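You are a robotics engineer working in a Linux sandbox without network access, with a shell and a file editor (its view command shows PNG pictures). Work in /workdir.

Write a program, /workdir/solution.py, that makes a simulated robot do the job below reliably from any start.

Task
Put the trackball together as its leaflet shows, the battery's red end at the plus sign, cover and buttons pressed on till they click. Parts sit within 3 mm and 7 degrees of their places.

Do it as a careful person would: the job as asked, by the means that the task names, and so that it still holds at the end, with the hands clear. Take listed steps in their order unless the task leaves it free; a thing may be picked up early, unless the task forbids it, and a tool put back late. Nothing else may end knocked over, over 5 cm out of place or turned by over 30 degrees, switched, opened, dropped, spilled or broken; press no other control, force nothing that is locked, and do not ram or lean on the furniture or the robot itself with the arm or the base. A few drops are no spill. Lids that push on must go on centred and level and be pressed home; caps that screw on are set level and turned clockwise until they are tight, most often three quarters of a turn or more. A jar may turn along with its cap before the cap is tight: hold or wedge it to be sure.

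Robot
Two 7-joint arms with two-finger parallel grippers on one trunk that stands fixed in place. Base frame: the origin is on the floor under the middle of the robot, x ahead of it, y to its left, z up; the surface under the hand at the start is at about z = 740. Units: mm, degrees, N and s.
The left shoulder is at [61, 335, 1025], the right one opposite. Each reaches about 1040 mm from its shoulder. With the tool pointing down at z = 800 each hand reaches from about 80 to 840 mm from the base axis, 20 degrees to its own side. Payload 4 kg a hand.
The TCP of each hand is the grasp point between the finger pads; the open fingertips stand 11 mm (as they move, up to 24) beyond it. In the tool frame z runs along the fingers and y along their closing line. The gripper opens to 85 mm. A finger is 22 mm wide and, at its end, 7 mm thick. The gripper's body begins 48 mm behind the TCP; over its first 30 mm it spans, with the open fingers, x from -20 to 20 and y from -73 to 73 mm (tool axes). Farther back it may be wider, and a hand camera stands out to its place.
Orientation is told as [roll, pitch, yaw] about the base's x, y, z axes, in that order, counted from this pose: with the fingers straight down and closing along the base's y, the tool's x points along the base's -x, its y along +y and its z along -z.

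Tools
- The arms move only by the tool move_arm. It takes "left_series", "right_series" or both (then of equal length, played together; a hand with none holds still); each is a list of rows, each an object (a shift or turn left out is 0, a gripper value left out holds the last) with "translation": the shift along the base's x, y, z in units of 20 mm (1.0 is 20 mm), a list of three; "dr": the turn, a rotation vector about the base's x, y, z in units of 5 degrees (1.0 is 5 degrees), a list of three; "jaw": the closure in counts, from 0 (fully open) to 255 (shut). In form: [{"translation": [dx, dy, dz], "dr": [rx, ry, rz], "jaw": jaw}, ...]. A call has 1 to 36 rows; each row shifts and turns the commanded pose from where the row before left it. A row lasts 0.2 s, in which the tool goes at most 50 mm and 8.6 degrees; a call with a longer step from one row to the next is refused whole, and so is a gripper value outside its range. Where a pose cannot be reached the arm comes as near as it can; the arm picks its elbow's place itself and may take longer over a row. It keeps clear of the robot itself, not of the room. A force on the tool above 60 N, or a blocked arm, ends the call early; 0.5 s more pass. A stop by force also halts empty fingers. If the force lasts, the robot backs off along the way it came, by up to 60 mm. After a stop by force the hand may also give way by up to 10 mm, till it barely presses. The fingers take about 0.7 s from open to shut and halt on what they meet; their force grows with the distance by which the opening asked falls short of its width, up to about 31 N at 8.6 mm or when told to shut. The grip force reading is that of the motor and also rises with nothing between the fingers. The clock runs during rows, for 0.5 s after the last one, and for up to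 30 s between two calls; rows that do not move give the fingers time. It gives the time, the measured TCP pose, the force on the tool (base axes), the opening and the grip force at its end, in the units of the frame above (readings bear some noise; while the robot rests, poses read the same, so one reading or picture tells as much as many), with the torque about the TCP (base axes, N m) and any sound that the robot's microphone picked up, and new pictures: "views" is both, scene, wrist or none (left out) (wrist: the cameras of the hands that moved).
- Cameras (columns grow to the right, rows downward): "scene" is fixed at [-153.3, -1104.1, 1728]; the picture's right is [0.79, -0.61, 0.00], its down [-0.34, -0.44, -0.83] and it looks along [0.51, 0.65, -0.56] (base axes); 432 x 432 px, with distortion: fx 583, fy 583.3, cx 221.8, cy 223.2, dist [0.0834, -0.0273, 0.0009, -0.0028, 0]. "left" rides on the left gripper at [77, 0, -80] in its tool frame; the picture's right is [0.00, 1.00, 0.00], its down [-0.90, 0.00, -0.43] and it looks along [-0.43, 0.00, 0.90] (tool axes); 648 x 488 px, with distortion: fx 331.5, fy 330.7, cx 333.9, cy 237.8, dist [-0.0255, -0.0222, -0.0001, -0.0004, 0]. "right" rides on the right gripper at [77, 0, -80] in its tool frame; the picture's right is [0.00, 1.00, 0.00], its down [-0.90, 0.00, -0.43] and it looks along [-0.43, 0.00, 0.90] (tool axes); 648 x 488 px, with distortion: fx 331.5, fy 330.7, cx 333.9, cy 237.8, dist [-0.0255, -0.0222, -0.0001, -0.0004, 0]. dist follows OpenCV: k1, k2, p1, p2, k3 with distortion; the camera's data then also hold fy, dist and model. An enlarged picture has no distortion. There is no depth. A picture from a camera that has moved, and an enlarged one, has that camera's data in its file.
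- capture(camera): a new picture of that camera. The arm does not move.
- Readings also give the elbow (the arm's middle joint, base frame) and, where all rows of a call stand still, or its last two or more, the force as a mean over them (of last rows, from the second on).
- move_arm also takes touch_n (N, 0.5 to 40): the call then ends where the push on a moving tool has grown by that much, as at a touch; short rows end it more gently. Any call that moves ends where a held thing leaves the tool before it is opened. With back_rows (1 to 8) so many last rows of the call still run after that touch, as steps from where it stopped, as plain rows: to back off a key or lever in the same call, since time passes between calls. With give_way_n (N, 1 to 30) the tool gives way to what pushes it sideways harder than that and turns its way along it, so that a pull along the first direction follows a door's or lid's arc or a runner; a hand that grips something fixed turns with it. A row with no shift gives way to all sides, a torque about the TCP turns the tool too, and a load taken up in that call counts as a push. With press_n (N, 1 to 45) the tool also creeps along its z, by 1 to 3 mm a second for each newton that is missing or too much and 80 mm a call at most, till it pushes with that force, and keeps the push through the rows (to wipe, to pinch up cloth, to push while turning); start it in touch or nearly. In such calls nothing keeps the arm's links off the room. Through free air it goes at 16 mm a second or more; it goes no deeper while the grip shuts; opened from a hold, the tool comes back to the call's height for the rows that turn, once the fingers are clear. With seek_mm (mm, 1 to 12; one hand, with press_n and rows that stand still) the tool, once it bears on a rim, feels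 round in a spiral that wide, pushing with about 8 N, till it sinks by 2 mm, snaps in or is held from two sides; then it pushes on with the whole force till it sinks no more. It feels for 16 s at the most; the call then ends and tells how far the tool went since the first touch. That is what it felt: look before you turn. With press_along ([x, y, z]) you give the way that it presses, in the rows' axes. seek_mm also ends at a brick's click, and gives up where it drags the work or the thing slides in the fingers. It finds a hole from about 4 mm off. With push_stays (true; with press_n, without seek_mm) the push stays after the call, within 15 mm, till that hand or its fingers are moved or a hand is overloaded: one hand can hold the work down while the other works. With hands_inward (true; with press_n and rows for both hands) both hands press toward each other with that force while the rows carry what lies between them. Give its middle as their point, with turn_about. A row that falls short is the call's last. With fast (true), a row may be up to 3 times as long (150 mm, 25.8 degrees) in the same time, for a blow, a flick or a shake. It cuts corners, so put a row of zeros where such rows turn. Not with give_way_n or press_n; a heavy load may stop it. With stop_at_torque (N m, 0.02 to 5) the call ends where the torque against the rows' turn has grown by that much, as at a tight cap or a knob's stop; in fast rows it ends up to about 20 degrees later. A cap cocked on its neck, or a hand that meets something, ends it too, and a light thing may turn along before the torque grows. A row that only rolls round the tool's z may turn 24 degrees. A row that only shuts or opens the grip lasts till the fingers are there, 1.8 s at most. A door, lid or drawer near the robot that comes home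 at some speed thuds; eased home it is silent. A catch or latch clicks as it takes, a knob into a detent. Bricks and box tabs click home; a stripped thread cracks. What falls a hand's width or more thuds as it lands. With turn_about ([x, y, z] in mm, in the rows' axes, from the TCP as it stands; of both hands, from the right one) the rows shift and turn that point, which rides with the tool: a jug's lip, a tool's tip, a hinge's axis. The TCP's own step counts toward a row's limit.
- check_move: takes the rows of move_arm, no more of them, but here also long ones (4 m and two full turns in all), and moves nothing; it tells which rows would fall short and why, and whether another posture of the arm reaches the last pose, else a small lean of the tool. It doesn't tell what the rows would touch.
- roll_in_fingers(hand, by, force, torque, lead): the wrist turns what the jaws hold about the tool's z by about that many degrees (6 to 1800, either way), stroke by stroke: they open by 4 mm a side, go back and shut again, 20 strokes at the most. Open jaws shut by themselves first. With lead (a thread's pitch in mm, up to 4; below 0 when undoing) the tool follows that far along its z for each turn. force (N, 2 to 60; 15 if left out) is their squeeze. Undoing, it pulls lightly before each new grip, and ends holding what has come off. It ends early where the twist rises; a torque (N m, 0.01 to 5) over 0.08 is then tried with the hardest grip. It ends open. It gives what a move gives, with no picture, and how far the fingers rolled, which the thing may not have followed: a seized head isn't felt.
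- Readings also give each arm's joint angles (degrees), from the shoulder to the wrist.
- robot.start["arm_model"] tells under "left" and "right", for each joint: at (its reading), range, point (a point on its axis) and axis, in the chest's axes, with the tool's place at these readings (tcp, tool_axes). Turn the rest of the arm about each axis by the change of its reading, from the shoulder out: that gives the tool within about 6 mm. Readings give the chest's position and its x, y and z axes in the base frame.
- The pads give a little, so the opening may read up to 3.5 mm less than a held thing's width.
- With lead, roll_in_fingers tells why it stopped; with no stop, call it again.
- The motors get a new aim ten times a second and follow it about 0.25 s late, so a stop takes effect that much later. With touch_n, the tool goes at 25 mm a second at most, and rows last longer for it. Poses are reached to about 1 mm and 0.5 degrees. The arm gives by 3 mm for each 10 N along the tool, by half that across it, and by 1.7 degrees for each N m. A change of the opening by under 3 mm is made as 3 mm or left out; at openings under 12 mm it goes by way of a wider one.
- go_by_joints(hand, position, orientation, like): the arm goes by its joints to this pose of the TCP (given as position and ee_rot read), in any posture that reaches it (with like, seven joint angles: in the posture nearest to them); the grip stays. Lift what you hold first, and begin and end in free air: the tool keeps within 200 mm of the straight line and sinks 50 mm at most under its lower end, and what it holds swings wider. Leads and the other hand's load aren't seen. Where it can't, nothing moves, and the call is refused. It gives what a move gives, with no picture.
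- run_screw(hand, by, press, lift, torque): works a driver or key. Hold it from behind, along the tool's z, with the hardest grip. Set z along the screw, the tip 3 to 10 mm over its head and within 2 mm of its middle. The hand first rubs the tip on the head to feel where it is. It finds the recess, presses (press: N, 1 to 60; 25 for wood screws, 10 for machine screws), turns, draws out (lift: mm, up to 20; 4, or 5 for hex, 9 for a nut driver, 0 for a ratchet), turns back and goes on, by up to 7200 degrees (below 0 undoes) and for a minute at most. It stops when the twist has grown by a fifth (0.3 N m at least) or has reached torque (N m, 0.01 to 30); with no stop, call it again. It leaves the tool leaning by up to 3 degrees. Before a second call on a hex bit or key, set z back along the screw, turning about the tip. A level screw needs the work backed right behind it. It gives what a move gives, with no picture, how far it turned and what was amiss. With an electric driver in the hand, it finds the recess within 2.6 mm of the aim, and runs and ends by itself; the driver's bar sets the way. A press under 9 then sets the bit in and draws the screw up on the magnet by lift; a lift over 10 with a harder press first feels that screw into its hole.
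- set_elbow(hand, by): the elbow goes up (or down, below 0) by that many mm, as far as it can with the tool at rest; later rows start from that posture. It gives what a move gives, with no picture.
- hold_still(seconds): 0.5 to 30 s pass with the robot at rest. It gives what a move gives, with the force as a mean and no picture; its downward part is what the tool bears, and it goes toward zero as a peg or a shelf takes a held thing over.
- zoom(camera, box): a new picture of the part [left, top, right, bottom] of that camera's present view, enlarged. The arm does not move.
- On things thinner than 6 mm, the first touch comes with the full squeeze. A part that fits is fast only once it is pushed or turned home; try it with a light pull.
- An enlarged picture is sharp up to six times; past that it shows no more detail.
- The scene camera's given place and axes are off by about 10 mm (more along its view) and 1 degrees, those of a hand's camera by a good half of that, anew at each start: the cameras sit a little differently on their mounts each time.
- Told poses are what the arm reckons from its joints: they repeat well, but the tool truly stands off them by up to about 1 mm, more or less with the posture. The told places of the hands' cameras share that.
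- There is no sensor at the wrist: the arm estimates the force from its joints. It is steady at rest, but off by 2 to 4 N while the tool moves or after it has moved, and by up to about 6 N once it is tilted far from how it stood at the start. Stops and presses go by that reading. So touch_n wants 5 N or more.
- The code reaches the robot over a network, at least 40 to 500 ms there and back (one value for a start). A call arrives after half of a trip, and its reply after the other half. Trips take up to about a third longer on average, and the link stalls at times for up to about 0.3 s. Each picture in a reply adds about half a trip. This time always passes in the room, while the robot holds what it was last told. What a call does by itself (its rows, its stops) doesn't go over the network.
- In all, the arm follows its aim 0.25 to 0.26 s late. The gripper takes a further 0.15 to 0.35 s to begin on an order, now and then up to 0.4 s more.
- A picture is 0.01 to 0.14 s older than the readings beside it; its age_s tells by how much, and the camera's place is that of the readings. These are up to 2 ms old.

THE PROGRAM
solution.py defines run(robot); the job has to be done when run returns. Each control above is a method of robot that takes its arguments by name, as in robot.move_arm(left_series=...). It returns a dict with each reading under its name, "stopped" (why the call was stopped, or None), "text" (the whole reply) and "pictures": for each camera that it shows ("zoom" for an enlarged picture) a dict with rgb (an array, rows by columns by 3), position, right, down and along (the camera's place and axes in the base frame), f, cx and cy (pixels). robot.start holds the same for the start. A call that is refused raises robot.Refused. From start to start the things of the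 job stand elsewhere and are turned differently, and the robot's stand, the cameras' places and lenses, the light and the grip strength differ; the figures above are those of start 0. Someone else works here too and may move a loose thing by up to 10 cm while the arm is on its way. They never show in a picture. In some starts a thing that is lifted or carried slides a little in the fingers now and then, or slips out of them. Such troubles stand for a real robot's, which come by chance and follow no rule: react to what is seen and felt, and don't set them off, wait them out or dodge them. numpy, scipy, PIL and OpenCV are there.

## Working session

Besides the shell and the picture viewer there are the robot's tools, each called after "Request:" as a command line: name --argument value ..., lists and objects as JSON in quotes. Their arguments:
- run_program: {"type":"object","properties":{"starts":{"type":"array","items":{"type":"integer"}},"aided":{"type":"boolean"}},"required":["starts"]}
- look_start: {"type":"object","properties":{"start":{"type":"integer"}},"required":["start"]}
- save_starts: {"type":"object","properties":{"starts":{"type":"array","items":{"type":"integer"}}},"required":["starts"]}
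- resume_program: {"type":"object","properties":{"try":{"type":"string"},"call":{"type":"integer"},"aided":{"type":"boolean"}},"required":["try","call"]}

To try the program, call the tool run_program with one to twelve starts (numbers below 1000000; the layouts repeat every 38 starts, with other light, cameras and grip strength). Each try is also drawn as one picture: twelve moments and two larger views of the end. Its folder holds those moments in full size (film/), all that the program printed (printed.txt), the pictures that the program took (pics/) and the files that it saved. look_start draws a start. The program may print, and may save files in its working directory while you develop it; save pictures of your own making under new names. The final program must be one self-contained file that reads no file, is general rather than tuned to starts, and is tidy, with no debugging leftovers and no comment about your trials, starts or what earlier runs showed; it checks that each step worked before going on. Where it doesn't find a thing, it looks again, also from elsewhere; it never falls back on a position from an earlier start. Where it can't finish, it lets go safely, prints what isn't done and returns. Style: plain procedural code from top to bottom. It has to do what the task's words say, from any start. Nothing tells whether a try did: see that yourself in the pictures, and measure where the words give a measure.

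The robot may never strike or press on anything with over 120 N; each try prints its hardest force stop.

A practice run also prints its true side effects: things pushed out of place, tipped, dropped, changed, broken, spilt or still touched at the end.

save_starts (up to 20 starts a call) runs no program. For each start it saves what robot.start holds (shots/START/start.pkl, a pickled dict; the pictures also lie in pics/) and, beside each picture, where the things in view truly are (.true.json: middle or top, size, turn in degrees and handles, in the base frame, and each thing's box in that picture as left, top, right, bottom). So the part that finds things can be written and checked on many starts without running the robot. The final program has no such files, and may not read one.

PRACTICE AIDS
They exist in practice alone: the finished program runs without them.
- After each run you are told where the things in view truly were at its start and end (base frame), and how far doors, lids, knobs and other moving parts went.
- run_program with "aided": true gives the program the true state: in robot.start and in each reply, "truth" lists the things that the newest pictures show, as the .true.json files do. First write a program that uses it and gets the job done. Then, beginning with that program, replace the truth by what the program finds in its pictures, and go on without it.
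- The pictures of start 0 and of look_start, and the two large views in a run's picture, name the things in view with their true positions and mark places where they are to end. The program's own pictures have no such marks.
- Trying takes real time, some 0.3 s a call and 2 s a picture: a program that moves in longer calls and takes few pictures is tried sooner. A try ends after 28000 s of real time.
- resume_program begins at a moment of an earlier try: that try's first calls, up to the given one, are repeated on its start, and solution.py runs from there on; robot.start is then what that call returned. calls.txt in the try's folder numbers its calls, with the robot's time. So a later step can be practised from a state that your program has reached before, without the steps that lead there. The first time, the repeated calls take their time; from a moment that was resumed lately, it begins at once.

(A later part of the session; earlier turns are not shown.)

```bash
cd /workdir/dev && sed -n 291,560p g_job.py; cat dbg.py t9.py n.sh v1.py
```

```text
def carry(job, plan, pose):
    """Carries the held part to a pose. Tells whether it got there with it."""
    load = placed(SHAPES[plan["part"]["kind"]], plan["held"])
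    return travel(job, plan["hand"], pose @ inverse(plan["held"]), load, but=plan["part"]) and holding(job, plan)


def lower(job, hand, tool):
    """Lowers the tool toward a pose till it touches, and takes the push off again. Tells whether it met anything."""
    if move_to(job, hand, tool, 5.0, touch_n=7)["stopped"]:
        return True
    shortfall = step_between(tool, tool_pose(job, hand))[2]
    if shortfall > 1.5:
        command(job, "move_arm", **{hand + "_series": [{"translation": [0, 0, shortfall / 20]}]})
    return shortfall > 1.5


def let_go(job, plan):
    """Opens the fingers a little and draws them up."""
    hand = plan["hand"]
    plan["part"]["pose"] = plain(plan["part"]["kind"], tool_pose(job, hand) @ plan["held"])
    set_fingers(job, hand, opening(job, hand) + 5)
    move_to(job, hand, backed_off(tool_pose(job, hand), 40), 10.0)


def set_down(job, plan, goals):
    """Sets the held part down at the handiest of the goals. Tells whether it still had it to set down."""
    hand, part = plan["hand"], plan["part"]
    tools = np.array(goals) @ inverse(plan["held"])
    costs = stance_costs(hand, raised(tools, 3), plan["width"]) + np.linalg.norm(tools[:, :3, 3] - tool_pose(job, hand)[:3, 3], axis=1) / 200
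    goal = goals[best_stance(job, raised(tools, 3), costs, plan["width"], surroundings(job, part))[1]]
    note("  set down", goal[:3, 3])
    if carry(job, plan, raised(goal, 35)) and measure_held(job, plan):
        carry(job, plan, raised(goal, 12))
    if holding(job, plan):
        tool = tool_pose(job, hand)
        lower(job, hand, raised(tool, goal[2, 3] - (tool @ plan["held"])[2, 3] - 10))
    if not holding(job, plan):
        return False
    let_go(job, plan)
    return True


def put_back(job, plan):
    """Sets the held part down where it came from, or else on a free spot."""
    part = plan["part"]
    spots = [shift(*spot) @ turn(z=angle) @ WAYSIDE_RESTS[part["kind"]][0] for spot in free_spots(job, part, 3) for angle in range(0, 360, 30)]
    return set_down(job, plan, [plan["start"]] * (not (spots and on_base(job, plan["start"]))) + spots)


def on_base(job, pose):
    return bool(np.all(abs((inverse(job["base"]) @ pose)[:2, 3]) < 75))


# ---------------------------------------------------------------------------
# Fitting a part
# ---------------------------------------------------------------------------

ENTRY = {"sensor": 12, "battery": 17, "cup": 9, "cover": 17, "button": 9, "ball": 16}  # this high, a part is clear of its seat
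ENTERED = {"sensor": 5.5, "battery": 5, "cup": 5, "cover": 8, "button": 6.8, "ball": 16}  # lower than this, it is on its way in
PRESS_AT = {"cover": 24, "button": 22}  # the parts that click, and the height of their tops
HIDDEN_BY = {"sensor": "cup", "battery": "cover", "cup": "ball"}
# Where to feel for the seat, along and across the part.
FEELERS = [(0, 0), (0, 0.9), (0, -0.9), (-1.6, 0), (1.6, 0), (0, -1.8), (0, 1.8), (1.6, 1.2), (-1.6, 1.2), (-1.6, -1.2), (1.6, -1.2),
           (3.2, 0), (-3.2, 0), (0, 2.8), (0, -2.8)]


def free_seats(job, kind):
    return [job["base"] @ seat for seat in SEATS[kind]
            if not any(other == kind and norm(seat[:3, 3] - pose[:3, 3]) < 9 for other, pose in job["fitted"])]


def misfit(kind, pose, seat):
    """How far a part is from a seat, in mm and in degrees."""
    spin = min((step_between(plain(kind, same), pose)[3:] for same in same_poses(kind, [seat])), key=norm)
    return norm(middle_of(kind, pose) - middle_of(kind, seat)), norm(spin[:2] if SYMMETRY[kind] > 2 else spin)


def seat_under(job, part, distance, angle):
    """The free seat that a loose part is within this distance and angle of, or None."""
    for seat in free_seats(job, part["kind"]):
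        if np.all(np.array(misfit(part["kind"], part["pose"], seat)) < [distance, angle]):
            return seat
    return None


def least_fall(job, plan, tool):
    """How far above its seat the part has to be let go for the fingers to stay clear; None if that is too far."""
    solids, most = surroundings(job, plan["part"]), MAY_FALL.get(plan["part"]["kind"], 0.0)
    if stance_costs(plan["hand"], raised(tool, most + 1.5)[None], plan["width"])[0] == np.inf:
        return None
    for fall, gap in [(fall, 1.0) for fall in np.arange(0, most + 0.6, 0.5 if most else 1.0)] + [(most + 1.0 if most else 0.0, -1.5)]:
        if clearance(hand_shape(min(plan["width"] + 5, 85)), raised(tool, fall), solids) > gap:
            return fall
    return None


def line_up(job, plan, seat):
    """Brings the held part to just above its seat, measuring part and base on the way. Tells whether all is well."""
    kind, hand = plan["part"]["kind"], plan["hand"]
    for height in (max(ENTRY[kind] + 10, TABLE + 40 - lowest(SHAPES[kind], plan["goal"])), ENTRY[kind] + 3):
        if not (carry(job, plan, raised(job["base"] @ seat, height)) and measure_held(job, plan)):
            return False
        view = look(job, hand)
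        job["sure"] = measure_base(job, [view], placed(SHAPES[kind], view["tool"] @ plan["held"]))
        if not job["sure"] or least_fall(job, plan, job["base"] @ seat @ inverse(plan["held"])) is None:
            return False
    return True


def insert(job, plan):
    """Lowers the held part into its seat, feeling around where it lands on a rim. Tells whether it went in."""
    kind, hand, clicks = plan["part"]["kind"], plan["hand"], job["clicks"]
    seat = inverse(job["base"]) @ plan["goal"]
    for feelers in (FEELERS[:3], FEELERS):
        if not line_up(job, plan, seat):
            return False
        fall, height = least_fall(job, plan, job["base"] @ seat @ inverse(plan["held"])), ENTRY[kind] - 1
        for aside in feelers:
            tool = job["base"] @ seat @ shift(*aside) @ inverse(plan["held"])
            for _ in range(3):
                move_to(job, hand, raised(tool, height + 2.5))
                note("    above", step_between(tool, tool_pose(job, hand)))
                if norm(step_between(tool, tool_pose(job, hand))[:2]) < 0.45:
                    break
            lower(job, hand, raised(tool, fall or -4))
            height = tool_pose(job, hand)[2, 3] - tool[2, 3]
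            note("  lowered", aside, step_between(tool, tool_pose(job, hand)), "fall", fall, job["readings"][hand + "_ft_force"])
            if not holding(job, plan):
                return False
            if height < ENTERED[kind] or job["clicks"] > clicks:
                return True
    return False


def pressing_pose(job, hand, part, along):
    """The tool pose at which the shut fingertips meet a part's top, this far along it from the middle."""
    point = apply(part["pose"], [along, 0, PRESS_AT[part["kind"]]])
    tools = np.array([shift(*point) @ turn(z=heading(part["pose"]) + yaw) @ shift(11 * np.sign(lean)) @ turn(y=lean) @ DOWN
                      @ shift(11 * np.sign(lean), 0, -fingertip(0)) for yaw in (0, 90, 180, 270) for lean in (0, 8, -8, 16, -16, 24, -24)])
    costs = stance_costs(hand, tools, 0) + [norm(step_between(tool_pose(job, hand), tool)[3:]) / 300 for tool in tools]
    cost, best = best_stance(job, tools, costs, 0, surroundings(job, part))
    return tools[best] if cost < np.inf else None


def press(job, hand, tool, limit):
    """Presses straight down from a pose till a click is heard or the force has reached the limit, and eases off again."""
    clicks, idle = job["clicks"], np.array(job["readings"][hand + "_ft_force"], float)
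    gone, force = np.zeros(3), np.zeros(3)
    while job["clicks"] == clicks and force[2] < limit and gone[2] > -48:
        step = np.r_[np.sign(force[:2]) * np.maximum(abs(force[:2]) - 2.5, 0) / 4, -4.0 if force[2] < limit - 12 else -2.5]
        reply = command(job, "move_arm", **{hand + "_series": [{"translation": (step / 20).tolist()}, {}]})
        gone, force = gone + step, reply[hand + "_ft_force"] - idle
        note("    press", force, step_between(tool, tool_pose(job, hand))[:3])
        if reply["stopped"]:
            break
    command(job, "move_arm", **{hand + "_series": [{"translation": ((-gone + [0, 0, 15]) / 80).tolist()}] * 4})
    return job["clicks"] > clicks


def click_in(job, part):
    """Presses a part that lies in its seat till it clicks: in the middle, then toward its ends. Gives the number of presses."""
    presses = 0
    for along, limit in ((0, 33), (12, 36), (-12, 36), (0, 42)):
        for hand in sorted(SIDE, key=lambda hand: hand != job["working"]):
            tool = None if part.get("clicked") else pressing_pose(job, hand, part, along)
            if tool is not None and travel(job, hand, raised(tool, 20), width=0):
                set_fingers(job, hand, 0)
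                move_to(job, hand, raised(tool, 3), 10.0, touch_n=8)
                part["clicked"], presses = press(job, hand, tool, limit), presses + 1
                break
    return presses


def check_fitted(job, views):
    """Strikes from the list those fitted parts that lie open and are no longer in their seats. Tells whether all are."""
    kinds = [kind for kind, _ in job["fitted"] if kind in HIDDEN_BY]
    covered = [kind for kind, _ in job["fitted"]] + [part["kind"] for part in job["loose"] if on_base(job, part["pose"])]
    for kind in kinds:
        if HIDDEN_BY[kind] not in covered:
            seat, rest = job["base"] @ SEATS[kind][0], [entry for entry in job["fitted"] if entry[0] != kind]
            pose, share = measure_part(job, kind, seat, views, surroundings(dict(job, fitted=rest)))
            note("  still", kind, share, misfit(kind, pose, seat))
            if share > 0.6 and np.any(np.array(misfit(kind, pose, seat)) > [3.5, 8.0]) or 0 < share < 0.3:
                job["fitted"] = rest
                return False
    return True


def inspect(job, part):
    """Measures the base and a part on it, and sees that the fitted parts are still in place. Tells whether all is as thought."""
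    views = look_at_base(job, job["working"] or "left", 2)
    job["sure"] = measure_base(job, views)
    if job["sure"]:
        pose, share = measure_part(job, part["kind"], part["pose"], views, surroundings(job, part))
        note("  inspect", part["kind"], share, [misfit(part["kind"], pose, job["base"] @ seat) for seat in SEATS[part["kind"]]], truth_of(job, part["kind"], pose))
        part["pose"], job["sure"] = pose, share > 0.5 and check_fitted(job, views)
    if not job["sure"]:
        job["lost at"] = middle_of(part["kind"], part["pose"])
    return job["sure"]


def finish(job, part):
    """Checks a part that has been let go in its seat, presses it home if it clicks, and notes it as fitted."""
    kind, part["checked"] = part["kind"], True
    if not inspect(job, part):
        return
    if kind in PRESS_AT and not part.get("clicked"):
        if seat_under(job, part, 6.0, 14.0) is None:
            return
        presses = click_in(job, part)
        if not inspect(job, part) or not (part.get("clicked") or presses == 4):
            return
    seat = seat_under(job, part, *((6.0, 14.0) if part.get("clicked") or kind == "ball" else (2.6, 7.0)))
    if seat is not None:
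        job["loose"] = [other for other in job["loose"] if other is not part]
        job["fitted"].append((kind, inverse(job["base"]) @ seat))


def plan_for(job, kind):
    """The best way to bring a part of a kind to its seat, or else toward it; None if there is none."""
    parts, seats = [part for part in job["loose"] if part["kind"] == kind], free_seats(job, kind)
    plans = [plan for plan in (plan_move(job, part, seats, MAY_FALL.get(kind, 0.0)) for part in parts) if plan]
    plans = plans or [plan for plan in (plan_detour(job, part, seats) for part in parts) if plan]
    return min(plans, key=lambda plan: plan["cost"], default=None)


def advance(job, kind):
    """One attempt at fitting a part of a kind."""
    for part in job["loose"]:
        if part["kind"] == kind and not part.get("checked") and seat_under(job, part, 5.0, 12.0) is not None:
            return finish(job, part)
    plan = plan_for(job, kind)
    job["sure"] = plan is not None
    note("PLAN", kind, *([plan["hand"], plan["width"], angles_of(plan["start"] @ plan["grip"]), angles_of(plan["goal"] @ plan["grip"]), inverse(plan["grip"])[:3, 3], plan["cost"], plan.get("detour")] if plan else []))
    if plan is None or not pick(job, plan):
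        return
    clicks, part = job["clicks"], plan["part"]
    if not plan.get("detour") and insert(job, plan):
        let_go(job, plan)
        part["clicked"] = job["clicks"] > clicks
        finish(job, part)
    elif not (holding(job, plan) and (set_down(job, plan, [plan["goal"]]) if plan.get("detour") else put_back(job, plan))):
        job["sure"], job["lost at"] = False, np.r_[(tool_pose(job, plan["hand"]) @ plan["held"])[:2, 3], TABLE + 12]


def run(robot):
    job = {"robot": robot, "readings": dict(robot.start), "working": None, "calibrated": set(), "sure": False, "clicks": 0,
           "mounts": {hand: np.zeros(6) for hand in SIDE}, "offsets": {hand: np.zeros(6) for hand in SIDE},
           "base": None, "leaflets": [], "loose": [], "fitted": [], "failed grips": [], "work area": None, "lost at": None}
    job["biases"] = {hand: make_view(robot.start["pictures"][hand], hand, 0)["tool"][:3, 3] - read_tool(job, hand)[:3, 3] for hand in SIDE}
    for hand in SIDE:
        swing_to_parking(job, hand)
    fruitless = 0
    for _ in range(40):
        if not missing(job) or fruitless == 3:
            break
        kind, fitted = missing(job)[0], len(job["fitted"])
        if not job["sure"]:
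            job["sure"] = survey(job, fruitless > 0) and (any(part["kind"] == kind and seat_under(job, part, 5.0, 12.0) is not None for part in job["loose"])
                                                          or plan_for(job, kind) is not None)
            fruitless = 0 if job["sure"] else fruitless + 1
        if job["sure"]:
            advance(job, kind)
        note("SETBACK", kind) if len(job["fitted"]) <= fitted else None
    if job["working"]:
        park(job, job["working"])
    print("Not fitted: " + ", ".join(missing(job)) if missing(job) else "The trackball is assembled.")
import sys,pickle,os
sys.path.insert(0,'/workdir/dev')
from mos import mosaic
import numpy as np, cv2
np.set_printoptions(precision=2,suppress=True,linewidth=170)
def load(*names):
    g={'__name__':'sol'}
    for n in names: exec(compile(open(f'/workdir/dev/{n}.py').read(),n,'exec'),g)
    return g
def gam(rgb,g=0.6): return (255*(rgb[...,::-1]/255.)**g).astype('uint8').copy()
def overlay(G,view,items,reach=1.0,z=2,crop=True,size=None):
    im=cv2.resize(gam(view['rgb']),None,fx=z,fy=z,interpolation=cv2.INTER_CUBIC);allp=[]
    for camera,pieces,pose,bl in items:
        o=G['outline_in_view'](view,camera,pieces,pose,bl)
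        off,w=G['find_edges'](view,o,reach)
        for p,n,d,k,s in zip(o['pixels'],o['normals'],off,w,o['scale']):
            q=(p+0.5)*z-0.5;allp.append(q)
            c=(0,0,255) if k<0.2 else (0,255,0) if abs(d/s)<2*(0.15+0.35/s) else (0,255,255)
            cv2.circle(im,(int(q[0]*8),int(q[1]*8)),9,c,-1,cv2.LINE_AA,3)
    if crop and allp:
        a=np.array(allp);lo=np.maximum(a.min(0)-25,0).astype(int);hi=(a.max(0)+25).astype(int)
        im=im[lo[1]:hi[1],lo[0]:hi[0]]
    if size:
        k=min(size/im.shape[1],size/im.shape[0]);im=cv2.resize(im,None,fx=k,fy=k,interpolation=cv2.INTER_AREA)
    return im
def orth(G,v,cam,o,ax,ay,xr,yr,s=5,grid=10,g=0.55,gain=None):
    xs=np.arange(xr[0],xr[1],1/s);ys=np.arange(yr[1],yr[0],-1/s)
    X,Y=np.meshgrid(xs,ys)
    P=np.array(o)+X[...,None]*np.array(ax)+Y[...,None]*np.array(ay)
    uv=G['project'](v,G['apply'](G['inverse'](cam),P)).astype('float32')
    im=cv2.remap(gam(v['rgb'],g),uv[...,0],uv[...,1],cv2.INTER_CUBIC)
    if gain: im=np.clip((im.astype(float)-np.percentile(im,1))*gain,0,255).astype('uint8')
    ov=im.copy()
    for x in range(int(np.ceil(xr[0]/grid))*grid,int(xr[1]),grid):
        u=int(round((x-xr[0])*s));cv2.line(ov,(u,0),(u,im.shape[0]),(255,255,0),1);cv2.putText(im,str(x),(u+1,10),0,0.4,(0,255,255),1)
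    for y in range(int(np.ceil(yr[0]/grid))*grid,int(yr[1]),grid):
        u=int(round((yr[1]-y)*s));cv2.line(ov,(0,u),(im.shape[1],u),(255,255,0),1);cv2.putText(im,str(y),(0,u-1),0,0.4,(0,255,255),1)
    return cv2.addWeighted(im,0.75,ov,0.25,0)
def wire(G,v,cam,pieces,pose,z=2,g=0.55,gain=None,col=(0,255,0)):
    im=cv2.resize(gam(v['rgb'],g),None,fx=z,fy=z,interpolation=cv2.INTER_CUBIC)
    if gain: im=np.clip((im.astype(float)-np.percentile(im,1))*gain,0,255).astype('uint8')
    eye=G['apply'](G['inverse'](pose),cam[:3,3]);sol=[p for p in pieces if 'planes' in p]
    for p in pieces:
        e=p['edges'];to=G['unit'](eye-e[:,:3]);f1=(e[:,6:9]*to).sum(1)>0;f2=(e[:,9:]*to).sum(1)>0
        k=(f1!=f2)|(f1&f2&((e[:,6:9]*e[:,9:]).sum(1)<0.93));k&=~G['rays_hit'](sol,e[:,:3]+to*0.3,eye,-0.1)
        for q in G['project'](v,G['apply'](G['inverse'](cam)@pose,e[k,:3])):
            q=(q+0.5)*z-0.5;cv2.circle(im,(int(q[0]*8),int(q[1]*8)),5,col,-1,cv2.LINE_AA,3)
    return im
import json,glob
def pics(run):
    out=[]
    for f in sorted(glob.glob(f'/workdir/runs/{run}*/pics/*.png')):
        j=json.load(open(f[:-4]+'.json'));j['rgb']=cv2.imread(f)[...,::-1].copy();j['name']=os.path.basename(f)[:-4];out.append(j)
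    return out
def loadlog(path):
    L,T=pickle.load(open(path,'rb'))
    bias={v['hand']:v['tool'][:3,3]-v['read'][:3,3] for v in L if v['tag']=='start'}
    for v in L: v['rgb']=cv2.imdecode(v['rgb'],1);v['tool'][:3,3]-=bias[v['hand']]
    return L,T
def loadviews(run):
    out=[];p=glob.glob(f'/workdir/runs/{run}*/views.pkl')[0]
    with open(p,'rb') as f:
        while True:
            try: v=pickle.load(f)
            except EOFError: break
            v['rgb']=cv2.imdecode(v['rgb'],1);out.append(v)
    return out
ALL=['a_geom','b_shapes','c_see','d_move','e_find','f_plan','g_job']
def loadall():
    G=load(*ALL);G['note']=lambda *a:print(*a);return G
from dbg import *
import time
G=load('a_geom','b_shapes','c_see','d_move','e_find','f_plan');globals().update({k:v for k,v in G.items() if k[0]!='_'})
KIND={'trackball base':'base','sensor board':'sensor','blue battery':'battery','bearing cup':'cup','palm cover':'cover','click button':'button','trackball ball':'ball'}
def layout(s):
    th={}
    for c in ['scene','left','right']:
        for o in json.load(open(f'/workdir/shots/{s}/pics/000_{c}.true.json'))['things']: th[(o['name'],tuple(o['centre']))]=o
    job={'loose':[],'fitted':[],'failed grips':[],'room':np.full(MAP_SIZE,99.),'leaflets':[]}
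    for o in th.values():
        k=KIND.get(o['name'])
        if o['name']=='trackball leaflet': job['leaflets']=[shift(o['centre'][0]-96,o['centre'][1],740)]
        if not k: continue
        P=shift(*o['centre'][:2],o['centre'][2] if k in('ball','battery') else o['foot_top_z'][0])@turn(z=o['yaw']+(90 if k=='button' else 0))
        if k=='button' and o['tilt']>80: P=shift(*o['centre'][:2],750)@turn(z={567:-59,601:-28.5}[o['centre'][0]] if s==10 else 7)@turn(x=90)@shift(z=-11)
        if k=='base': job['base']=P
        else: job['loose'].append({'kind':k,'pose':plain(k,P)})
    if not job['leaflets']: job['leaflets']=[shift(max(job['base'][0,3]+85,max(p['pose'][0,3] for p in job['loose'])+24),job['base'][1,3],740)]
    return job
if __name__=='__main__':
  for s in map(int,sys.argv[1:]) if sys.argv[1:] else range(38):
    job=layout(s);out=[];t0=time.time()
    for k in ['sensor','battery','cup','cover','button','button','ball']:
        seats=[S for S in SEATS[k] if not any(f==k and norm(S[:3,3]-p[:3,3])<9 for f,p in job['fitted'])]
        parts=[p for p in job['loose'] if p['kind']==k]
        if not parts: out.append(k[:3]+' ?');continue
        goals=[job['base']@S for S in seats]
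        pl=[x for x in (plan_move(job,p,goals,MAY_FALL.get(k,0)) for p in parts) if x];tag=''
        if not pl: pl=[x for x in (plan_detour(job,p,goals) for p in parts) if x];tag='D'
        if not pl: out.append(k[:3]+' NONE');part=parts[0];rel=seats[0]
        else:
            b=min(pl,key=lambda x:x['cost']);part=b['part'];rel=inverse(job['base'])@b['goal'] if not tag else seats[0]
            out.append('%s%s %s w%d %.0f/%.0f c%.1f'%(k[:3],tag,b['hand'][0],b['width'],angles_of(b['start']@b['grip'])[1],angles_of(b['goal']@b['grip'])[1],b['cost']))
        job['loose']=[p for p in job['loose'] if p is not part];job['fitted'].append((k,rel))
    print(s,'|'.join(out),round(time.time()-t0,1),flush=True)
#!/bin/bash
# compact notes of a run
grep -vE "candidate|stopped in row|heard: snap|  down |  closed " /workdir/runs/$1*/notes.txt | cut -c1-${2:-200}
from dbg import *
import sys
G=loadall();V=loadviews(sys.argv[1])
ks=eval(sys.argv[2]);cols=int(sys.argv[3]);sc=float(sys.argv[4])
mosaic([gam(V[k]['rgb']) for k in ks],cols,'/tmp/a.png',sc,[f"{k} w{V[k]['width']} t{V[k]['clock']}" for k in ks])
```

Request:
run_program --starts '[0,13,10,22]' --aided true

```text
start 0: the program ran to its end; ended at 423 s after 247 calls; force stops 0; side effects: none; picture: runs/022_start0/film.png
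truly, at the start (base frame, mm): trackball base middle [655.0, -89.0, 754.0], turned -86.0 degrees; sensor board middle [579.0, 111.0, 745.0], turned -96.0 degrees; blue battery middle [737.0, 30.0, 751.0], turned -95.0 degrees; bearing cup middle [655.0, 107.0, 748.0], turned -82.0 degrees; trackball ball middle [725.0, -242.0, 766.0], turned -92.0 degrees; palm cover middle [538.0, -265.0, 752.0], turned -86.0 degrees; click button middle [661.0, -213.0, 758.0], turned -90.0 degrees; click button middle [596.0, -230.0, 751.0], turned 5.0 degrees; red spring box middle [501.0, -435.0, 758.0], turned -85.0 degrees; green damper box middle [596.0, -435.0, 758.0], turned -93.0 degrees; yellow switch box middle [406.0, -435.0, 758.0], turned -98.0 degrees; purple cable box middle [491.0, -545.0, 758.0], turned -96.0 degrees; button holder middle [661.0, -235.0, 747.0], turned -90.0 degrees; wax tin middle [601.0, 205.0, 758.0], turned -90.0 degrees; orange stabiliser box middle [586.0, -545.0, 758.0], turned -87.0 degrees; teal keycap box middle [396.0, -545.0, 758.0], turned -86.0 degrees
truly, at the end (base frame, mm): trackball base middle [655.0, -89.0, 754.0], turned -86.0 degrees; sensor board middle [681.0, -86.0, 755.0], turned 94.0 degrees; blue battery middle [612.0, -92.0, 757.0], turned -86.0 degrees; bearing cup middle [681.0, -86.0, 769.0], turned -44.0 degrees; trackball ball middle [681.0, -86.0, 782.0], turned 2.0 degrees; palm cover middle [612.0, -92.0, 763.0], turned 94.0 degrees; click button middle [673.0, -40.0, 763.0], turned 95.0 degrees; click button middle [680.0, -134.0, 763.0], turned 94.0 degrees; yellow switch box middle [406.0, -435.0, 758.0], turned -98.0 degrees; teal keycap box middle [396.0, -545.0, 758.0], turned -86.0 degrees;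 red spring box middle [501.0, -435.0, 758.0], turned -85.0 degrees; purple cable box middle [491.0, -545.0, 758.0], turned -96.0 degrees; green damper box middle [596.0, -435.0, 758.0], turned -93.0 degrees; orange stabiliser box middle [586.0, -545.0, 758.0], turned -87.0 degrees; polish bottle middle [601.0, 345.0, 793.0], turned -90.0 degrees; brown carton left bottom flap middle [391.0, -725.0, 748.0], turned to 0.0 degrees (shut 90.0, open 0.0)
truly, parts that move: brown carton left bottom flap turns from 90 (shut) to 0 (open) degrees: 0 at the start, 0 to 0 on the way, 0 at the end
156.5 SETBACK battery
291.8 SETBACK button
The trackball is assembled.

start 13: the program ran to its end; ended at 376 s after 229 calls; force stops 0; side effects: none; picture: runs/022_start13/film.png
truly, at the start (base frame, mm): trackball base middle [703.0, 41.0, 754.0], turned 2.0 degrees; sensor board middle [599.0, 266.0, 745.0], turned 42.0 degrees; blue battery middle [683.0, 178.0, 747.0], turned 168.0 degrees; bearing cup middle [576.0, 139.0, 748.0], turned -86.0 degrees; trackball ball middle [728.0, -108.0, 766.0], turned -96.0 degrees; palm cover middle [577.0, -147.0, 752.0], turned -139.0 degrees; click button middle [580.0, -3.0, 751.0], turned 168.0 degrees; click button middle [643.0, -73.0, 757.0], turned 76.0 degrees; red spring box middle [501.0, -285.0, 758.0], turned -85.0 degrees; green damper box middle [596.0, -285.0, 758.0], turned -93.0 degrees; yellow switch box middle [406.0, -285.0, 758.0], turned -98.0 degrees; wax tin middle [601.0, 355.0, 758.0], turned -90.0 degrees; purple cable box middle [491.0, -395.0, 758.0], turned -96.0 degrees; orange stabiliser box middle [586.0, -395.0, 758.0], turned -87.0 degrees; card cradle middle [741.0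, 200.0, 744.0], turned -90.0 degrees; oil bottle middle [601.0, 428.0, 778.0], turned -90.0 degrees
truly, at the end (base frame, mm): trackball base middle [703.0, 41.0, 754.0], turned 2.0 degrees; sensor board middle [702.0, 67.0, 755.0], turned -178.0 degrees; bearing cup middle [702.0, 68.0, 769.0], turned -113.0 degrees; trackball ball middle [702.0, 68.0, 782.0], turned -95.0 degrees; palm cover middle [704.0, -2.0, 763.0], turned 2.0 degrees; click button middle [655.0, 62.0, 763.0], turned -178.0 degrees; click button middle [749.0, 65.0, 763.0], turned -179.0 degrees; teal keycap box middle [396.0, -395.0, 758.0], turned -86.0 degrees; brown carton left bottom flap middle [391.0, -575.0, 748.0], turned to 0.0 degrees (shut 90.0, open 0.0); purple cable box middle [491.0, -395.0, 758.0], turned -96.0 degrees; brown carton left wall middle [476.0, -575.0, 748.0], turned to 2.0 degrees (shut 90.0, open 0.0); brown carton front bottom flap middle [387.0, -610.0, 742.0], turned to 0.0 degrees (shut 90.0, open 0.0); yellow switch box middle [406.0, -285.0, 758.0], turned -98.0 degrees; brown carton middle [476.0, -610.0, 742.0], turned -90.0 degrees; oil bottle middle [601.0, 428.0, 778.0], turned -90.0 degrees; orange stabiliser box middle [586.0, -395.0, 758.0], turned -87.0 degrees
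truly, parts that move: brown carton left bottom flap turns from 90 (shut) to 0 (open) degrees: 0 at the start, 0 to 0 on the way, 0 at the end; brown carton left wall turns from 90 (shut) to 0 (open) degrees: 2 at the start, 2 to 2 on the way, 2 at the end; brown carton front bottom flap turns from 90 (shut) to 0 (open) degrees: 0 at the start, 0 to 0 on the way, 0 at the end
The trackball is assembled.

start 10: the program ran to its end; ended at 633 s after 330 calls; force stops 0; side effects: none; picture: runs/022_start10/film.png
truly, at the start (base frame, mm): trackball base middle [630.0, 95.0, 754.0], turned -92.0 degrees; sensor board middle [508.0, 123.0, 745.0], turned 138.0 degrees; blue battery middle [632.0, 205.0, 747.0], turned 119.0 degrees; bearing cup middle [517.0, 216.0, 748.0], turned -17.0 degrees; trackball ball middle [689.0, -53.0, 766.0], turned -73.0 degrees; palm cover middle [514.0, -162.0, 752.0], turned -125.0 degrees; click button middle [567.0, -49.0, 750.0], turned 39.0 degrees; click button middle [601.0, -143.0, 750.0], turned 20.0 degrees; wax tin middle [551.0, 355.0, 758.0], turned -90.0 degrees; oil bottle middle [551.0, 428.0, 778.0], turned -90.0 degrees; card cradle middle [691.0, 200.0, 744.0], turned -90.0 degrees; polish bottle middle [551.0, 495.0, 793.0], turned -90.0 degrees; green damper box middle [546.0, -285.0, 758.0], turned -93.0 degrees; red spring box middle [451.0, -285.0, 758.0], turned -85.0 degrees; care box middle [751.0, 415.0, 755.0], turned -90.0 degrees; yellow switch box middle [356.0, -285.0, 758.0], turned -98.0 degrees
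truly, at the end (base frame, mm): trackball base middle [630.0, 95.0, 754.0], turned -92.0 degrees; sensor board middle [656.0, 94.0, 755.0], turned -91.0 degrees; bearing cup middle [656.0, 95.0, 769.0], turned 41.0 degrees; trackball ball middle [689.0, -53.0, 766.0], turned -73.0 degrees; palm cover middle [587.0, 96.0, 763.0], turned -92.0 degrees; click button middle [654.0, 141.0, 763.0], turned 88.0 degrees; click button middle [649.0, 5.0, 751.0], turned -93.0 degrees; teal keycap box middle [346.0, -395.0, 758.0], turned -86.0 degrees; purple cable box middle [441.0, -395.0, 758.0], turned -96.0 degrees; polish bottle middle [551.0, 495.0, 793.0], turned -90.0 degrees; brown carton left bottom flap middle [341.0, -575.0, 748.0], turned to 0.0 degrees (shut 90.0, open 0.0); brown carton left wall middle [426.0, -575.0, 748.0], turned to 2.0 degrees (shut 90.0, open 0.0); oil bottle middle [551.0, 428.0, 778.0], turned -90.0 degrees; orange stabiliser box middle [536.0, -395.0, 758.0], turned -87.0 degrees; brown carton front bottom flap middle [337.0, -610.0, 742.0], turned to 0.0 degrees (shut 90.0, open 0.0); brown carton middle [426.0, -610.0, 742.0], turned -90.0 degrees
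truly, parts that move: brown carton left bottom flap turns from 90 (shut) to 0 (open) degrees: 0 at the start, 0 to 0 on the way, 0 at the end; brown carton left wall turns from 90 (shut) to 0 (open) degrees: 2 at the start, 2 to 2 on the way, 2 at the end; brown carton front bottom flap turns from 90 (shut) to 0 (open) degrees: 0 at the start, 0 to 0 on the way, 0 at the end; brown carton left top flap turns from 90 (shut) to 0 (open) degrees: 0 at the start, 0 to 0 on the way, 0 at the end; brown carton front top flap turns from 90 (shut) to 0 (open) degrees: 0 at the start, 0 to 0 on the way, 0 at the end
91.0 SETBACK sensor
425.4 SETBACK button
458.7 SETBACK button
542.4 SETBACK button
621.0 SETBACK button
Not fitted: button, ball

start 22: the program ran to its end; ended at 503 s after 285 calls; force stops 0; side effects: none; picture: runs/022_start22/film.png
truly, at the start (base frame, mm): trackball base middle [647.0, 140.0, 754.0], turned -91.0 degrees; sensor board middle [521.0, 72.0, 745.0], turned -97.0 degrees; blue battery middle [689.0, 307.0, 747.0], turned -16.0 degrees; bearing cup middle [595.0, 302.0, 748.0], turned -170.0 degrees; trackball ball middle [692.0, 8.0, 762.0], turned -87.0 degrees; palm cover middle [524.0, -27.0, 752.0], turned 56.0 degrees; click button middle [601.0, 36.0, 750.0], turned 97.0 degrees; click button middle [606.0, -53.0, 758.0], turned -87.0 degrees; wax tin middle [551.0, 405.0, 758.0], turned -90.0 degrees; oil bottle middle [551.0, 478.0, 778.0], turned -90.0 degrees; card cradle middle [691.0, 250.0, 744.0], turned -90.0 degrees; polish bottle middle [551.0, 545.0, 793.0], turned -90.0 degrees; red spring box middle [451.0, -235.0, 758.0], turned -85.0 degrees; button holder middle [605.0, -31.0, 747.0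], turned -87.0 degrees; green damper box middle [546.0, -235.0, 758.0], turned -93.0 degrees; yellow switch box middle [356.0, -235.0, 758.0], turned -98.0 degrees
truly, at the end (base frame, mm): trackball base middle [647.0, 140.0, 754.0], turned -92.0 degrees; sensor board middle [673.0, 139.0, 755.0], turned 88.0 degrees; bearing cup middle [673.0, 139.0, 769.0], turned -110.0 degrees; trackball ball middle [673.0, 139.0, 782.0], turned -179.0 degrees; palm cover middle [604.0, 141.0, 763.0], turned -92.0 degrees; click button middle [670.0, 186.0, 763.0], turned -92.0 degrees; click button middle [668.0, 92.0, 763.0], turned -92.0 degrees; brown carton left bottom flap middle [341.0, -525.0, 748.0], turned to 0.0 degrees (shut 90.0, open 0.0); brown carton left wall middle [426.0, -525.0, 748.0], turned to 2.0 degrees (shut 90.0, open 0.0); teal keycap box middle [346.0, -345.0, 758.0], turned -86.0 degrees; purple cable box middle [441.0, -345.0, 758.0], turned -96.0 degrees; brown carton front bottom flap middle [337.0, -560.0, 742.0], turned to 0.0 degrees (shut 90.0, open 0.0); brown carton middle [426.0, -560.0, 742.0], turned -90.0 degrees; oil bottle middle [551.0, 478.0, 778.0], turned -90.0 degrees; brown carton left top flap middle [511.0, -525.0, 748.0], turned to 0.0 degrees (shut 90.0, open 0.0); wax tin middle [551.0, 405.0, 758.0], turned -90.0 degrees
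truly, parts that move: brown carton left bottom flap turns from 90 (shut) to 0 (open) degrees: 0 at the start, 0 to 0 on the way, 0 at the end; brown carton left wall turns from 90 (shut) to 0 (open) degrees: 2 at the start, 2 to 2 on the way, 2 at the end; brown carton front bottom flap turns from 90 (shut) to 0 (open) degrees: 0 at the start, 0 to 0 on the way, 0 at the end; brown carton left top flap turns from 90 (shut) to 0 (open) degrees: 0 at the start, 0 to 0 on the way, 0 at the end; brown carton front top flap turns from 90 (shut) to 0 (open) degrees: 0 at the start, 0 to 0 on the way, 0 at the end
127.2 SETBACK battery
The trackball is assembled.
```

```bash
cd /workdir/dev && ./n.sh 022_start10 190 | sed -n '1,60p'; echo ......; ./n.sh 022_start10 190 | awk '$1>330' | head -150
```

```text
  44.3 v9 calibrate right [ 1.18 -5.44 -4.3  -0.79 -0.52  0.2 ] [0.82 0.92 1.   0.98 0.97] [987. 201. 649. 203.]
  66.3 v13 calibrate left [-3.69 -5.62 -2.88  0.32  0.2  -0.09] [1.   0.98 0.95 1.   0.9  0.86 0.93] [1367.  285.  874.  282.]
  66.3 v13   base [ 0.03  0.1  -0.25 -0.04  0.14  0.03] 0.88 934
  66.3 v13 base [631.    94.53 740.  ] -91.87 leaflet [[742.  54.]]
  66.3 v13    sensor [508.36 123.15 740.  ] 138.22 up [-0.  0.  1.]
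  66.3 v13    battery [632.85 204.94 747.1 ] 118.55 up [-0.  0.  1.]
  66.3 v13    cup [517.97 216.02 740.  ] 0.25 up [0. 0. 1.]
  66.3 v13    cover [ 514.69 -162.28  740.  ] 54.71 up [ 0. -0.  1.]
  66.3 v13    button [577.47 -42.75 749.75] -59.47 up [0. 1. 0.]
  66.3 v13    button [ 607.04 -133.04  749.75] -28.77 up [0. 1. 0.]
  66.3 v13    ball [689.86 -52.85 765.85] 0.00 up [0. 0. 1.]
  66.3 v13 PLAN sensor left 24 [138.22   0.     0.  ] [-91.87  -0.     0.  ] [ 0.    0.   27.15] 1.33 None
  78.6 v14   track sensor 1 [-0.62 -0.21  0.64 -0.13 -0.33 -0.15] 0.89 [-0.06  0.02 -0.64  0.13  0.33 -0.01] 0.89
  80.9 v15   track sensor 1 [ 0.51 -0.14  0.43 -0.03 -0.09 -0.05] 0.94 [-0.16  0.12 -0.43  0.03  0.09 -0.02] 0.94
  80.9 v15   track sensor 2 [-0.27  0.06 -0.37  0.13  0.39  0.1 ] 0.92 [ 0.1  -0.05  0.37 -0.13 -0.39 -0.01] 0.92
  80.9 v15   pick at [507.86 122.95 740.  ] 138.07 open 38 [([508.0, 123.0, 745.0], 138.0, 0)]
  91.0 v15   MISS left [ 95.91 -19.27  -0.4    0.45  -0.11  83.67] [ 39.1  48.6  28.6  83.6 -26.4  55.   -7.7]
  91.0 v15 SETBACK sensor
 123.7 v24   base [ 0.04  0.02 -0.32 -0.05  0.08  0.03] 0.88 1417
 123.7 v24 base [630.9   94.52 740.  ] -91.84 leaflet [[744.  56.]]
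 123.7 v24    sensor [539.89 117.63 740.  ] 173.41 up [-0. -0.  1.]
 123.7 v24    battery [632.74 204.96 747.1 ] 118.71 up [-0. -0.  1.]
 123.7 v24    cup [517.74 216.1  740.  ] 1.17 up [-0.  0.  1.]
 123.7 v24    cover [ 515.02 -162.31  740.  ] 54.94 up [-0. -0.  1.]
 123.7 v24    button [577.46 -42.63 749.75] -58.99 up [0. 1. 0.]
 123.7 v24    button [ 607.06 -132.96  749.75] -28.89 up [ 0.  1. -0.]
 123.7 v24    ball [689.59 -52.91 765.85] 0.00 up [0. 0. 1.]
 123.7 v24 PLAN sensor left 24 [173.41   0.    -0.  ] [-91.84  -0.     0.  ] [ 0.    0.   27.15] 1.33 None
 142.1 v25   track sensor 1 [ 0.27 -0.43  1.33  0.02 -0.48 -0.  ] 0.82 [-0.16 -0.04 -1.33 -0.02  0.48 -0.01] 0.82
 144.4 v26   track sensor 1 [ 0.34  0.17  0.72  0.05 -0.16 -0.04] 0.84 [-0.4   0.02 -0.72 -0.05  0.16  0.03] 0.83
 144.4 v26   track sensor 2 [ 0.21 -0.09  0.5  -0.08 -0.31  0.07] 0.83 [-0.17  0.   -0.5   0.08  0.31  0.04] 0.82
 144.4 v26   pick at [539.97 117.25 740.  ] 173.50 open 38 [([539.0, 118.0, 745.0], 173.0, 0)]
 156.7 v27     held try [-1.01  0.16  0.03  0.03  0.03  0.06] 0.91
 156.7 v27   held [-1.01  0.16  0.03  0.03  0.03  0.06] 0.91 ERR [0.06 0.31 0.12] tilt true 0 est 0.2
 156.7 v28   base [-0.4   0.05 -0.01 -0.   -0.02 -0.02] 0.95 108
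 159.4 v29     held try [ 0.02 -0.05  0.08 -0.    0.1   0.13] 0.96
 159.4 v29   held [ 0.02 -0.05  0.08 -0.    0.1   0.13] 0.96 ERR [ 0.72 -0.18  0.6 ] tilt true 0 est 0.3
 159.4 v30   base [ 0.33  0.09 -0.09 -0.   -0.    0.07] 0.92 82
 161.7 v30     above [-0.56  0.12 13.91 -0.07  0.18  0.25]
 162.8 v30     above [ 0.84  0.62 12.91 -0.07  0.18  0.25]
 163.9 v30     above [ 0.24 -0.68 14.51  0.11 -0.43 -0.25]
 165.4 v30   lowered (0, 0) [ 0.64 -0.38 11.81  0.11 -0.33 -0.25] fall 0.00 [3.  1.8 1.7]
 166.7 v30     above [-0.76  0.45 13.51 -0.07  0.18  0.25]
 167.8 v30     above [-0.16 -0.95 15.11 -0.07  0.08 -0.25]
 168.8 v30     above [ 0.14  0.55 14.01 -0.07  0.08  0.25]
 170.2 v30   lowered (0, 0.9) [ 0.34  0.35 11.81 -0.07  0.08  0.25] fall 0.00 [ 2.1 -0.1 -1.3]
 171.3 v30     above [ 0.24  0.59 13.91  0.11 -0.43 -0.25]
 172.4 v30     above [-0.66 -0.81 14.21 -0.07  0.18 -0.25]
 173.7 v30     above [ 0.14  0.59 14.41 -0.07  0.08  0.25]
 175.7 v30   lowered (0, -0.9) [ 0.84 -0.11  0.81 -0.07  0.08  0.25] fall 0.00 [0.  0.5 1.5]
 186.4 v32   base [ 0.24 -0.13  0.   -0.04  0.   -0.19] 0.93 360
 186.4 v32   inspect sensor 0.78 [[0.42 0.39]] ERR [ 0.88 -0.38 -0.26] tilt true 0 est 0.2
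 186.4 v32 PLAN battery left 14 [118.71   0.     0.  ] [-91.97  -0.     0.  ] [ 0.    0.   20.49] 0.40 None
 190.0 v33   track battery 1 [-0.37  0.31  0.15  0.19  0.1   0.26] 1.00 [-0.04 -0.04 -0.15 -0.19 -0.1  -0.15] 1.00
 192.4 v34   track battery 1 [-0.03 -0.13  0.16 -0.66 -0.36 -0.26] 0.88 [-0.03  0.02 -0.16  0.66  0.36 -0.05] 0.89
 192.4 v34   track battery 2 [ 0.03  0.04  0.09 -0.64 -0.35  0.11] 0.94 [-0.    0.01 -0.09  0.64  0.35 -0.01] 0.95
 192.4 v34   pick at [632.29 205.18 747.1 ] 118.60 open 28 [([632.0, 205.0, 747.0], 119.0, 0)]
 204.8 v35     held try [-0.03  0.22 -0.04 -0.   -0.02  0.  ] 1.00
 204.8 v35   held [-0.03  0.22 -0.04 -0.   -0.02  0.  ] 1.00 ERR [ 0.93 -0.25 -0.17] tilt true 1 est 0.1
 204.8 v36   base [-0.51 -0.16  0.05 -0.01 -0.02  0.25] 0.96 102
......
 338.5 v61     held try [-0.17  0.17 -0.01 -0.01  0.03  0.1 ] 0.96
 338.5 v61   held [-0.17  0.17 -0.01 -0.01  0.03  0.1 ] 0.96 ERR [ 0.72  0.41 -1.03] tilt true 0 est 0.4
 338.5 v62   base [ 0.07  0.69 -0.15  0.03 -0.   -0.01] 0.96 71
 341.2 v63     held try [-0.   -0.01 -0.03 -0.03  0.01  0.11] 0.96
 341.2 v63   held [-0.   -0.01 -0.03 -0.03  0.01  0.11] 0.96 ERR [ 0.09  0.36 -1.44] tilt true 0 est 0.2
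 341.2 v64   base [-0.17 -0.07 -0.35  0.03  0.    0.01] 0.97 75
 343.6 v64     above [ 0.66 -0.03 11.39  0.26  0.05  0.01]
 344.7 v64     above [-0.34 -0.03  9.59 -0.14 -0.01 -0.02]
 346.4 v64   lowered (0, 0) [-0.44 -0.13  0.09 -0.24 -0.07 -0.04] fall 0.00 [0.8 1.  1.4]
 356.2 v66   base [ 0.3  -0.62 -0.11 -0.02  0.01 -0.11] 0.91 223
 356.2 v66   inspect button 1.00 [[94.61  1.99] [ 1.33  1.99]] ERR [ 0.47 -0.17  0.16] tilt true 0 est 2.0
 356.2 v66   still cup 0.83 (1.3853476527391977, 0.5768067186831103)
 363.5 v66     press [1.3 0.6 0.1] [-0.1  -0.61 -0.35]
 364.8 v66     press [-0.5  1.4  6.2] [ 0.2  -0.71 -0.55]
 366.2 v66     press [-2.8  1.2 11.6] [ 0.4  -0.41 -1.75]
 372.9 v68   base [-0.12  0.23 -0.23 -0.01  0.01  0.03] 0.89 234
 372.9 v68   inspect button 0.94 [[94.55  2.73] [ 0.91  2.73]] ERR [ 0.19 -0.03 -0.45] tilt true 0 est 2.7
 372.9 v68   still cup 0.79 (1.5116801415035943, 1.2845426199022274)
 372.9 v68 PLAN button right 52 [-118.89   42.      0.  ] [ 88.1 -48.    0. ] [ 5.89 -0.   26.5 ] 13.49 None
 384.5 v69   track button 1 [-0.1  -0.02 -1.7  -3.62  1.02  0.05] 0.98 [-0.2  -0.16  1.7   3.62 -1.01  0.15] 0.97
 387.0 v70   track button 1 [-0.3   0.24  0.49 -1.24  1.16  0.16] 0.85 [ 0.07  0.   -0.49  1.24 -1.15 -0.02] 0.96
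 387.0 v70   track button 2 [ 0.21 -0.07 -1.28 -2.03  1.18  0.04] 0.97 [-0.08 -0.01  1.28  2.02 -1.18 -0.07] 0.96
 387.0 v70   pick at [ 606.66 -132.97  749.75] -28.57 open 66 [([654.0, 141.0, 763.0], 88.0, 0), ([601.0, -143.0, 750.0], 20.0, 90)]
 403.1 v71     held try [ 0.85  0.03  0.02  0.   -0.03 -0.01] 0.59
 403.1 v71     held try [-0.6  -0.06  1.18  0.22 -2.82 -1.14] 0.69
 403.1 v71   held [-3.71 -0.11  5.17  0.13 -5.06 -0.63] 0.72 ERR [-0.41  5.96 -0.22] tilt true 1 est 5.0
 403.1 v72   base [-1.33 -1.75 -0.15  0.03  0.    0.14] 0.71 71
 406.0 v73     held try [-0.34 -0.23 -0.03 -0.03 -0.08  0.29] 0.58
 406.0 v73     held try [ 0.26 -0.06 -1.21 -0.13 -1.82  0.78] 0.65
 406.0 v73   held [-1.18 -0.06  0.4  -0.14 -2.81  0.79] 0.66 ERR [-0.15  6.61 -0.6 ] tilt true 5 est 3.1
 406.0 v74   base [ 0.07 -1.21 -0.06  0.01  0.01 -0.76] 0.61 51
 408.7 v74     above [-0.51  0.09 10.54  0.07  0.02  0.06]
 409.8 v74     above [ 0.29  0.69 10.04  0.07  0.02  0.16]
 410.9 v74     above [-0.51 -0.31 11.34 -0.23 -0.12 -0.36]
 413.7 v74   lowered (0, 0) [ 0.39  0.59 -1.36 -0.03 -0.13  0.24] fall 0.00 [-2.  -2.   1.6]
 425.4 v76   base [ 0.4   3.19 -0.4   0.01 -0.01  0.8 ] 0.92 169
 425.4 v76   inspect button 0.00 [[  9.85   1.5 ] [104.01   1.5 ]] ERR [ 0.79 32.3  11.81] tilt true 180 est 1.4
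 425.4 v76 SETBACK button
 458.7 v85   base [ 0.26 -0.32 -0.4   0.04  0.1  -0.22] 0.89 963
 458.7 v85 base [630.76  94.67 740.  ] -91.80 leaflet [[744.  52.]]
 458.7 v85    button [649.15   5.56 762.  ] -3.08 up [-0.  0. -1.]
 458.7 v85    ball [689.66 -52.73 765.85] 0.00 up [0. 0. 1.]
 458.7 v85 SETBACK button
 542.4 v104   base [ 0.11 -0.01 -0.32 -0.01  0.21 -0.19] 0.85 1614
 542.4 v104 base [630.84  94.65 740.  ] -91.71 leaflet [[744.  58.]]
 542.4 v104    button [649.05   5.52 762.  ] -2.98 up [-0. -0. -1.]
 542.4 v104    ball [689.63 -52.79 765.85] 0.00 up [0. 0. 1.]
 542.4 v104 SETBACK button
 621.0 v123   base [ 0.21 -0.35 -0.31 -0.01  0.23 -0.22] 0.85 1643
 621.0 v123 base [630.93  94.38 740.  ] -91.77 leaflet [[744.  58.]]
 621.0 v123    button [649.28   5.31 762.  ] -2.80 up [-0. -0. -1.]
 621.0 v123    ball [689.23 -52.86 765.85] 0.00 up [0. 0. 1.]
 621.0 v123 SETBACK button
```

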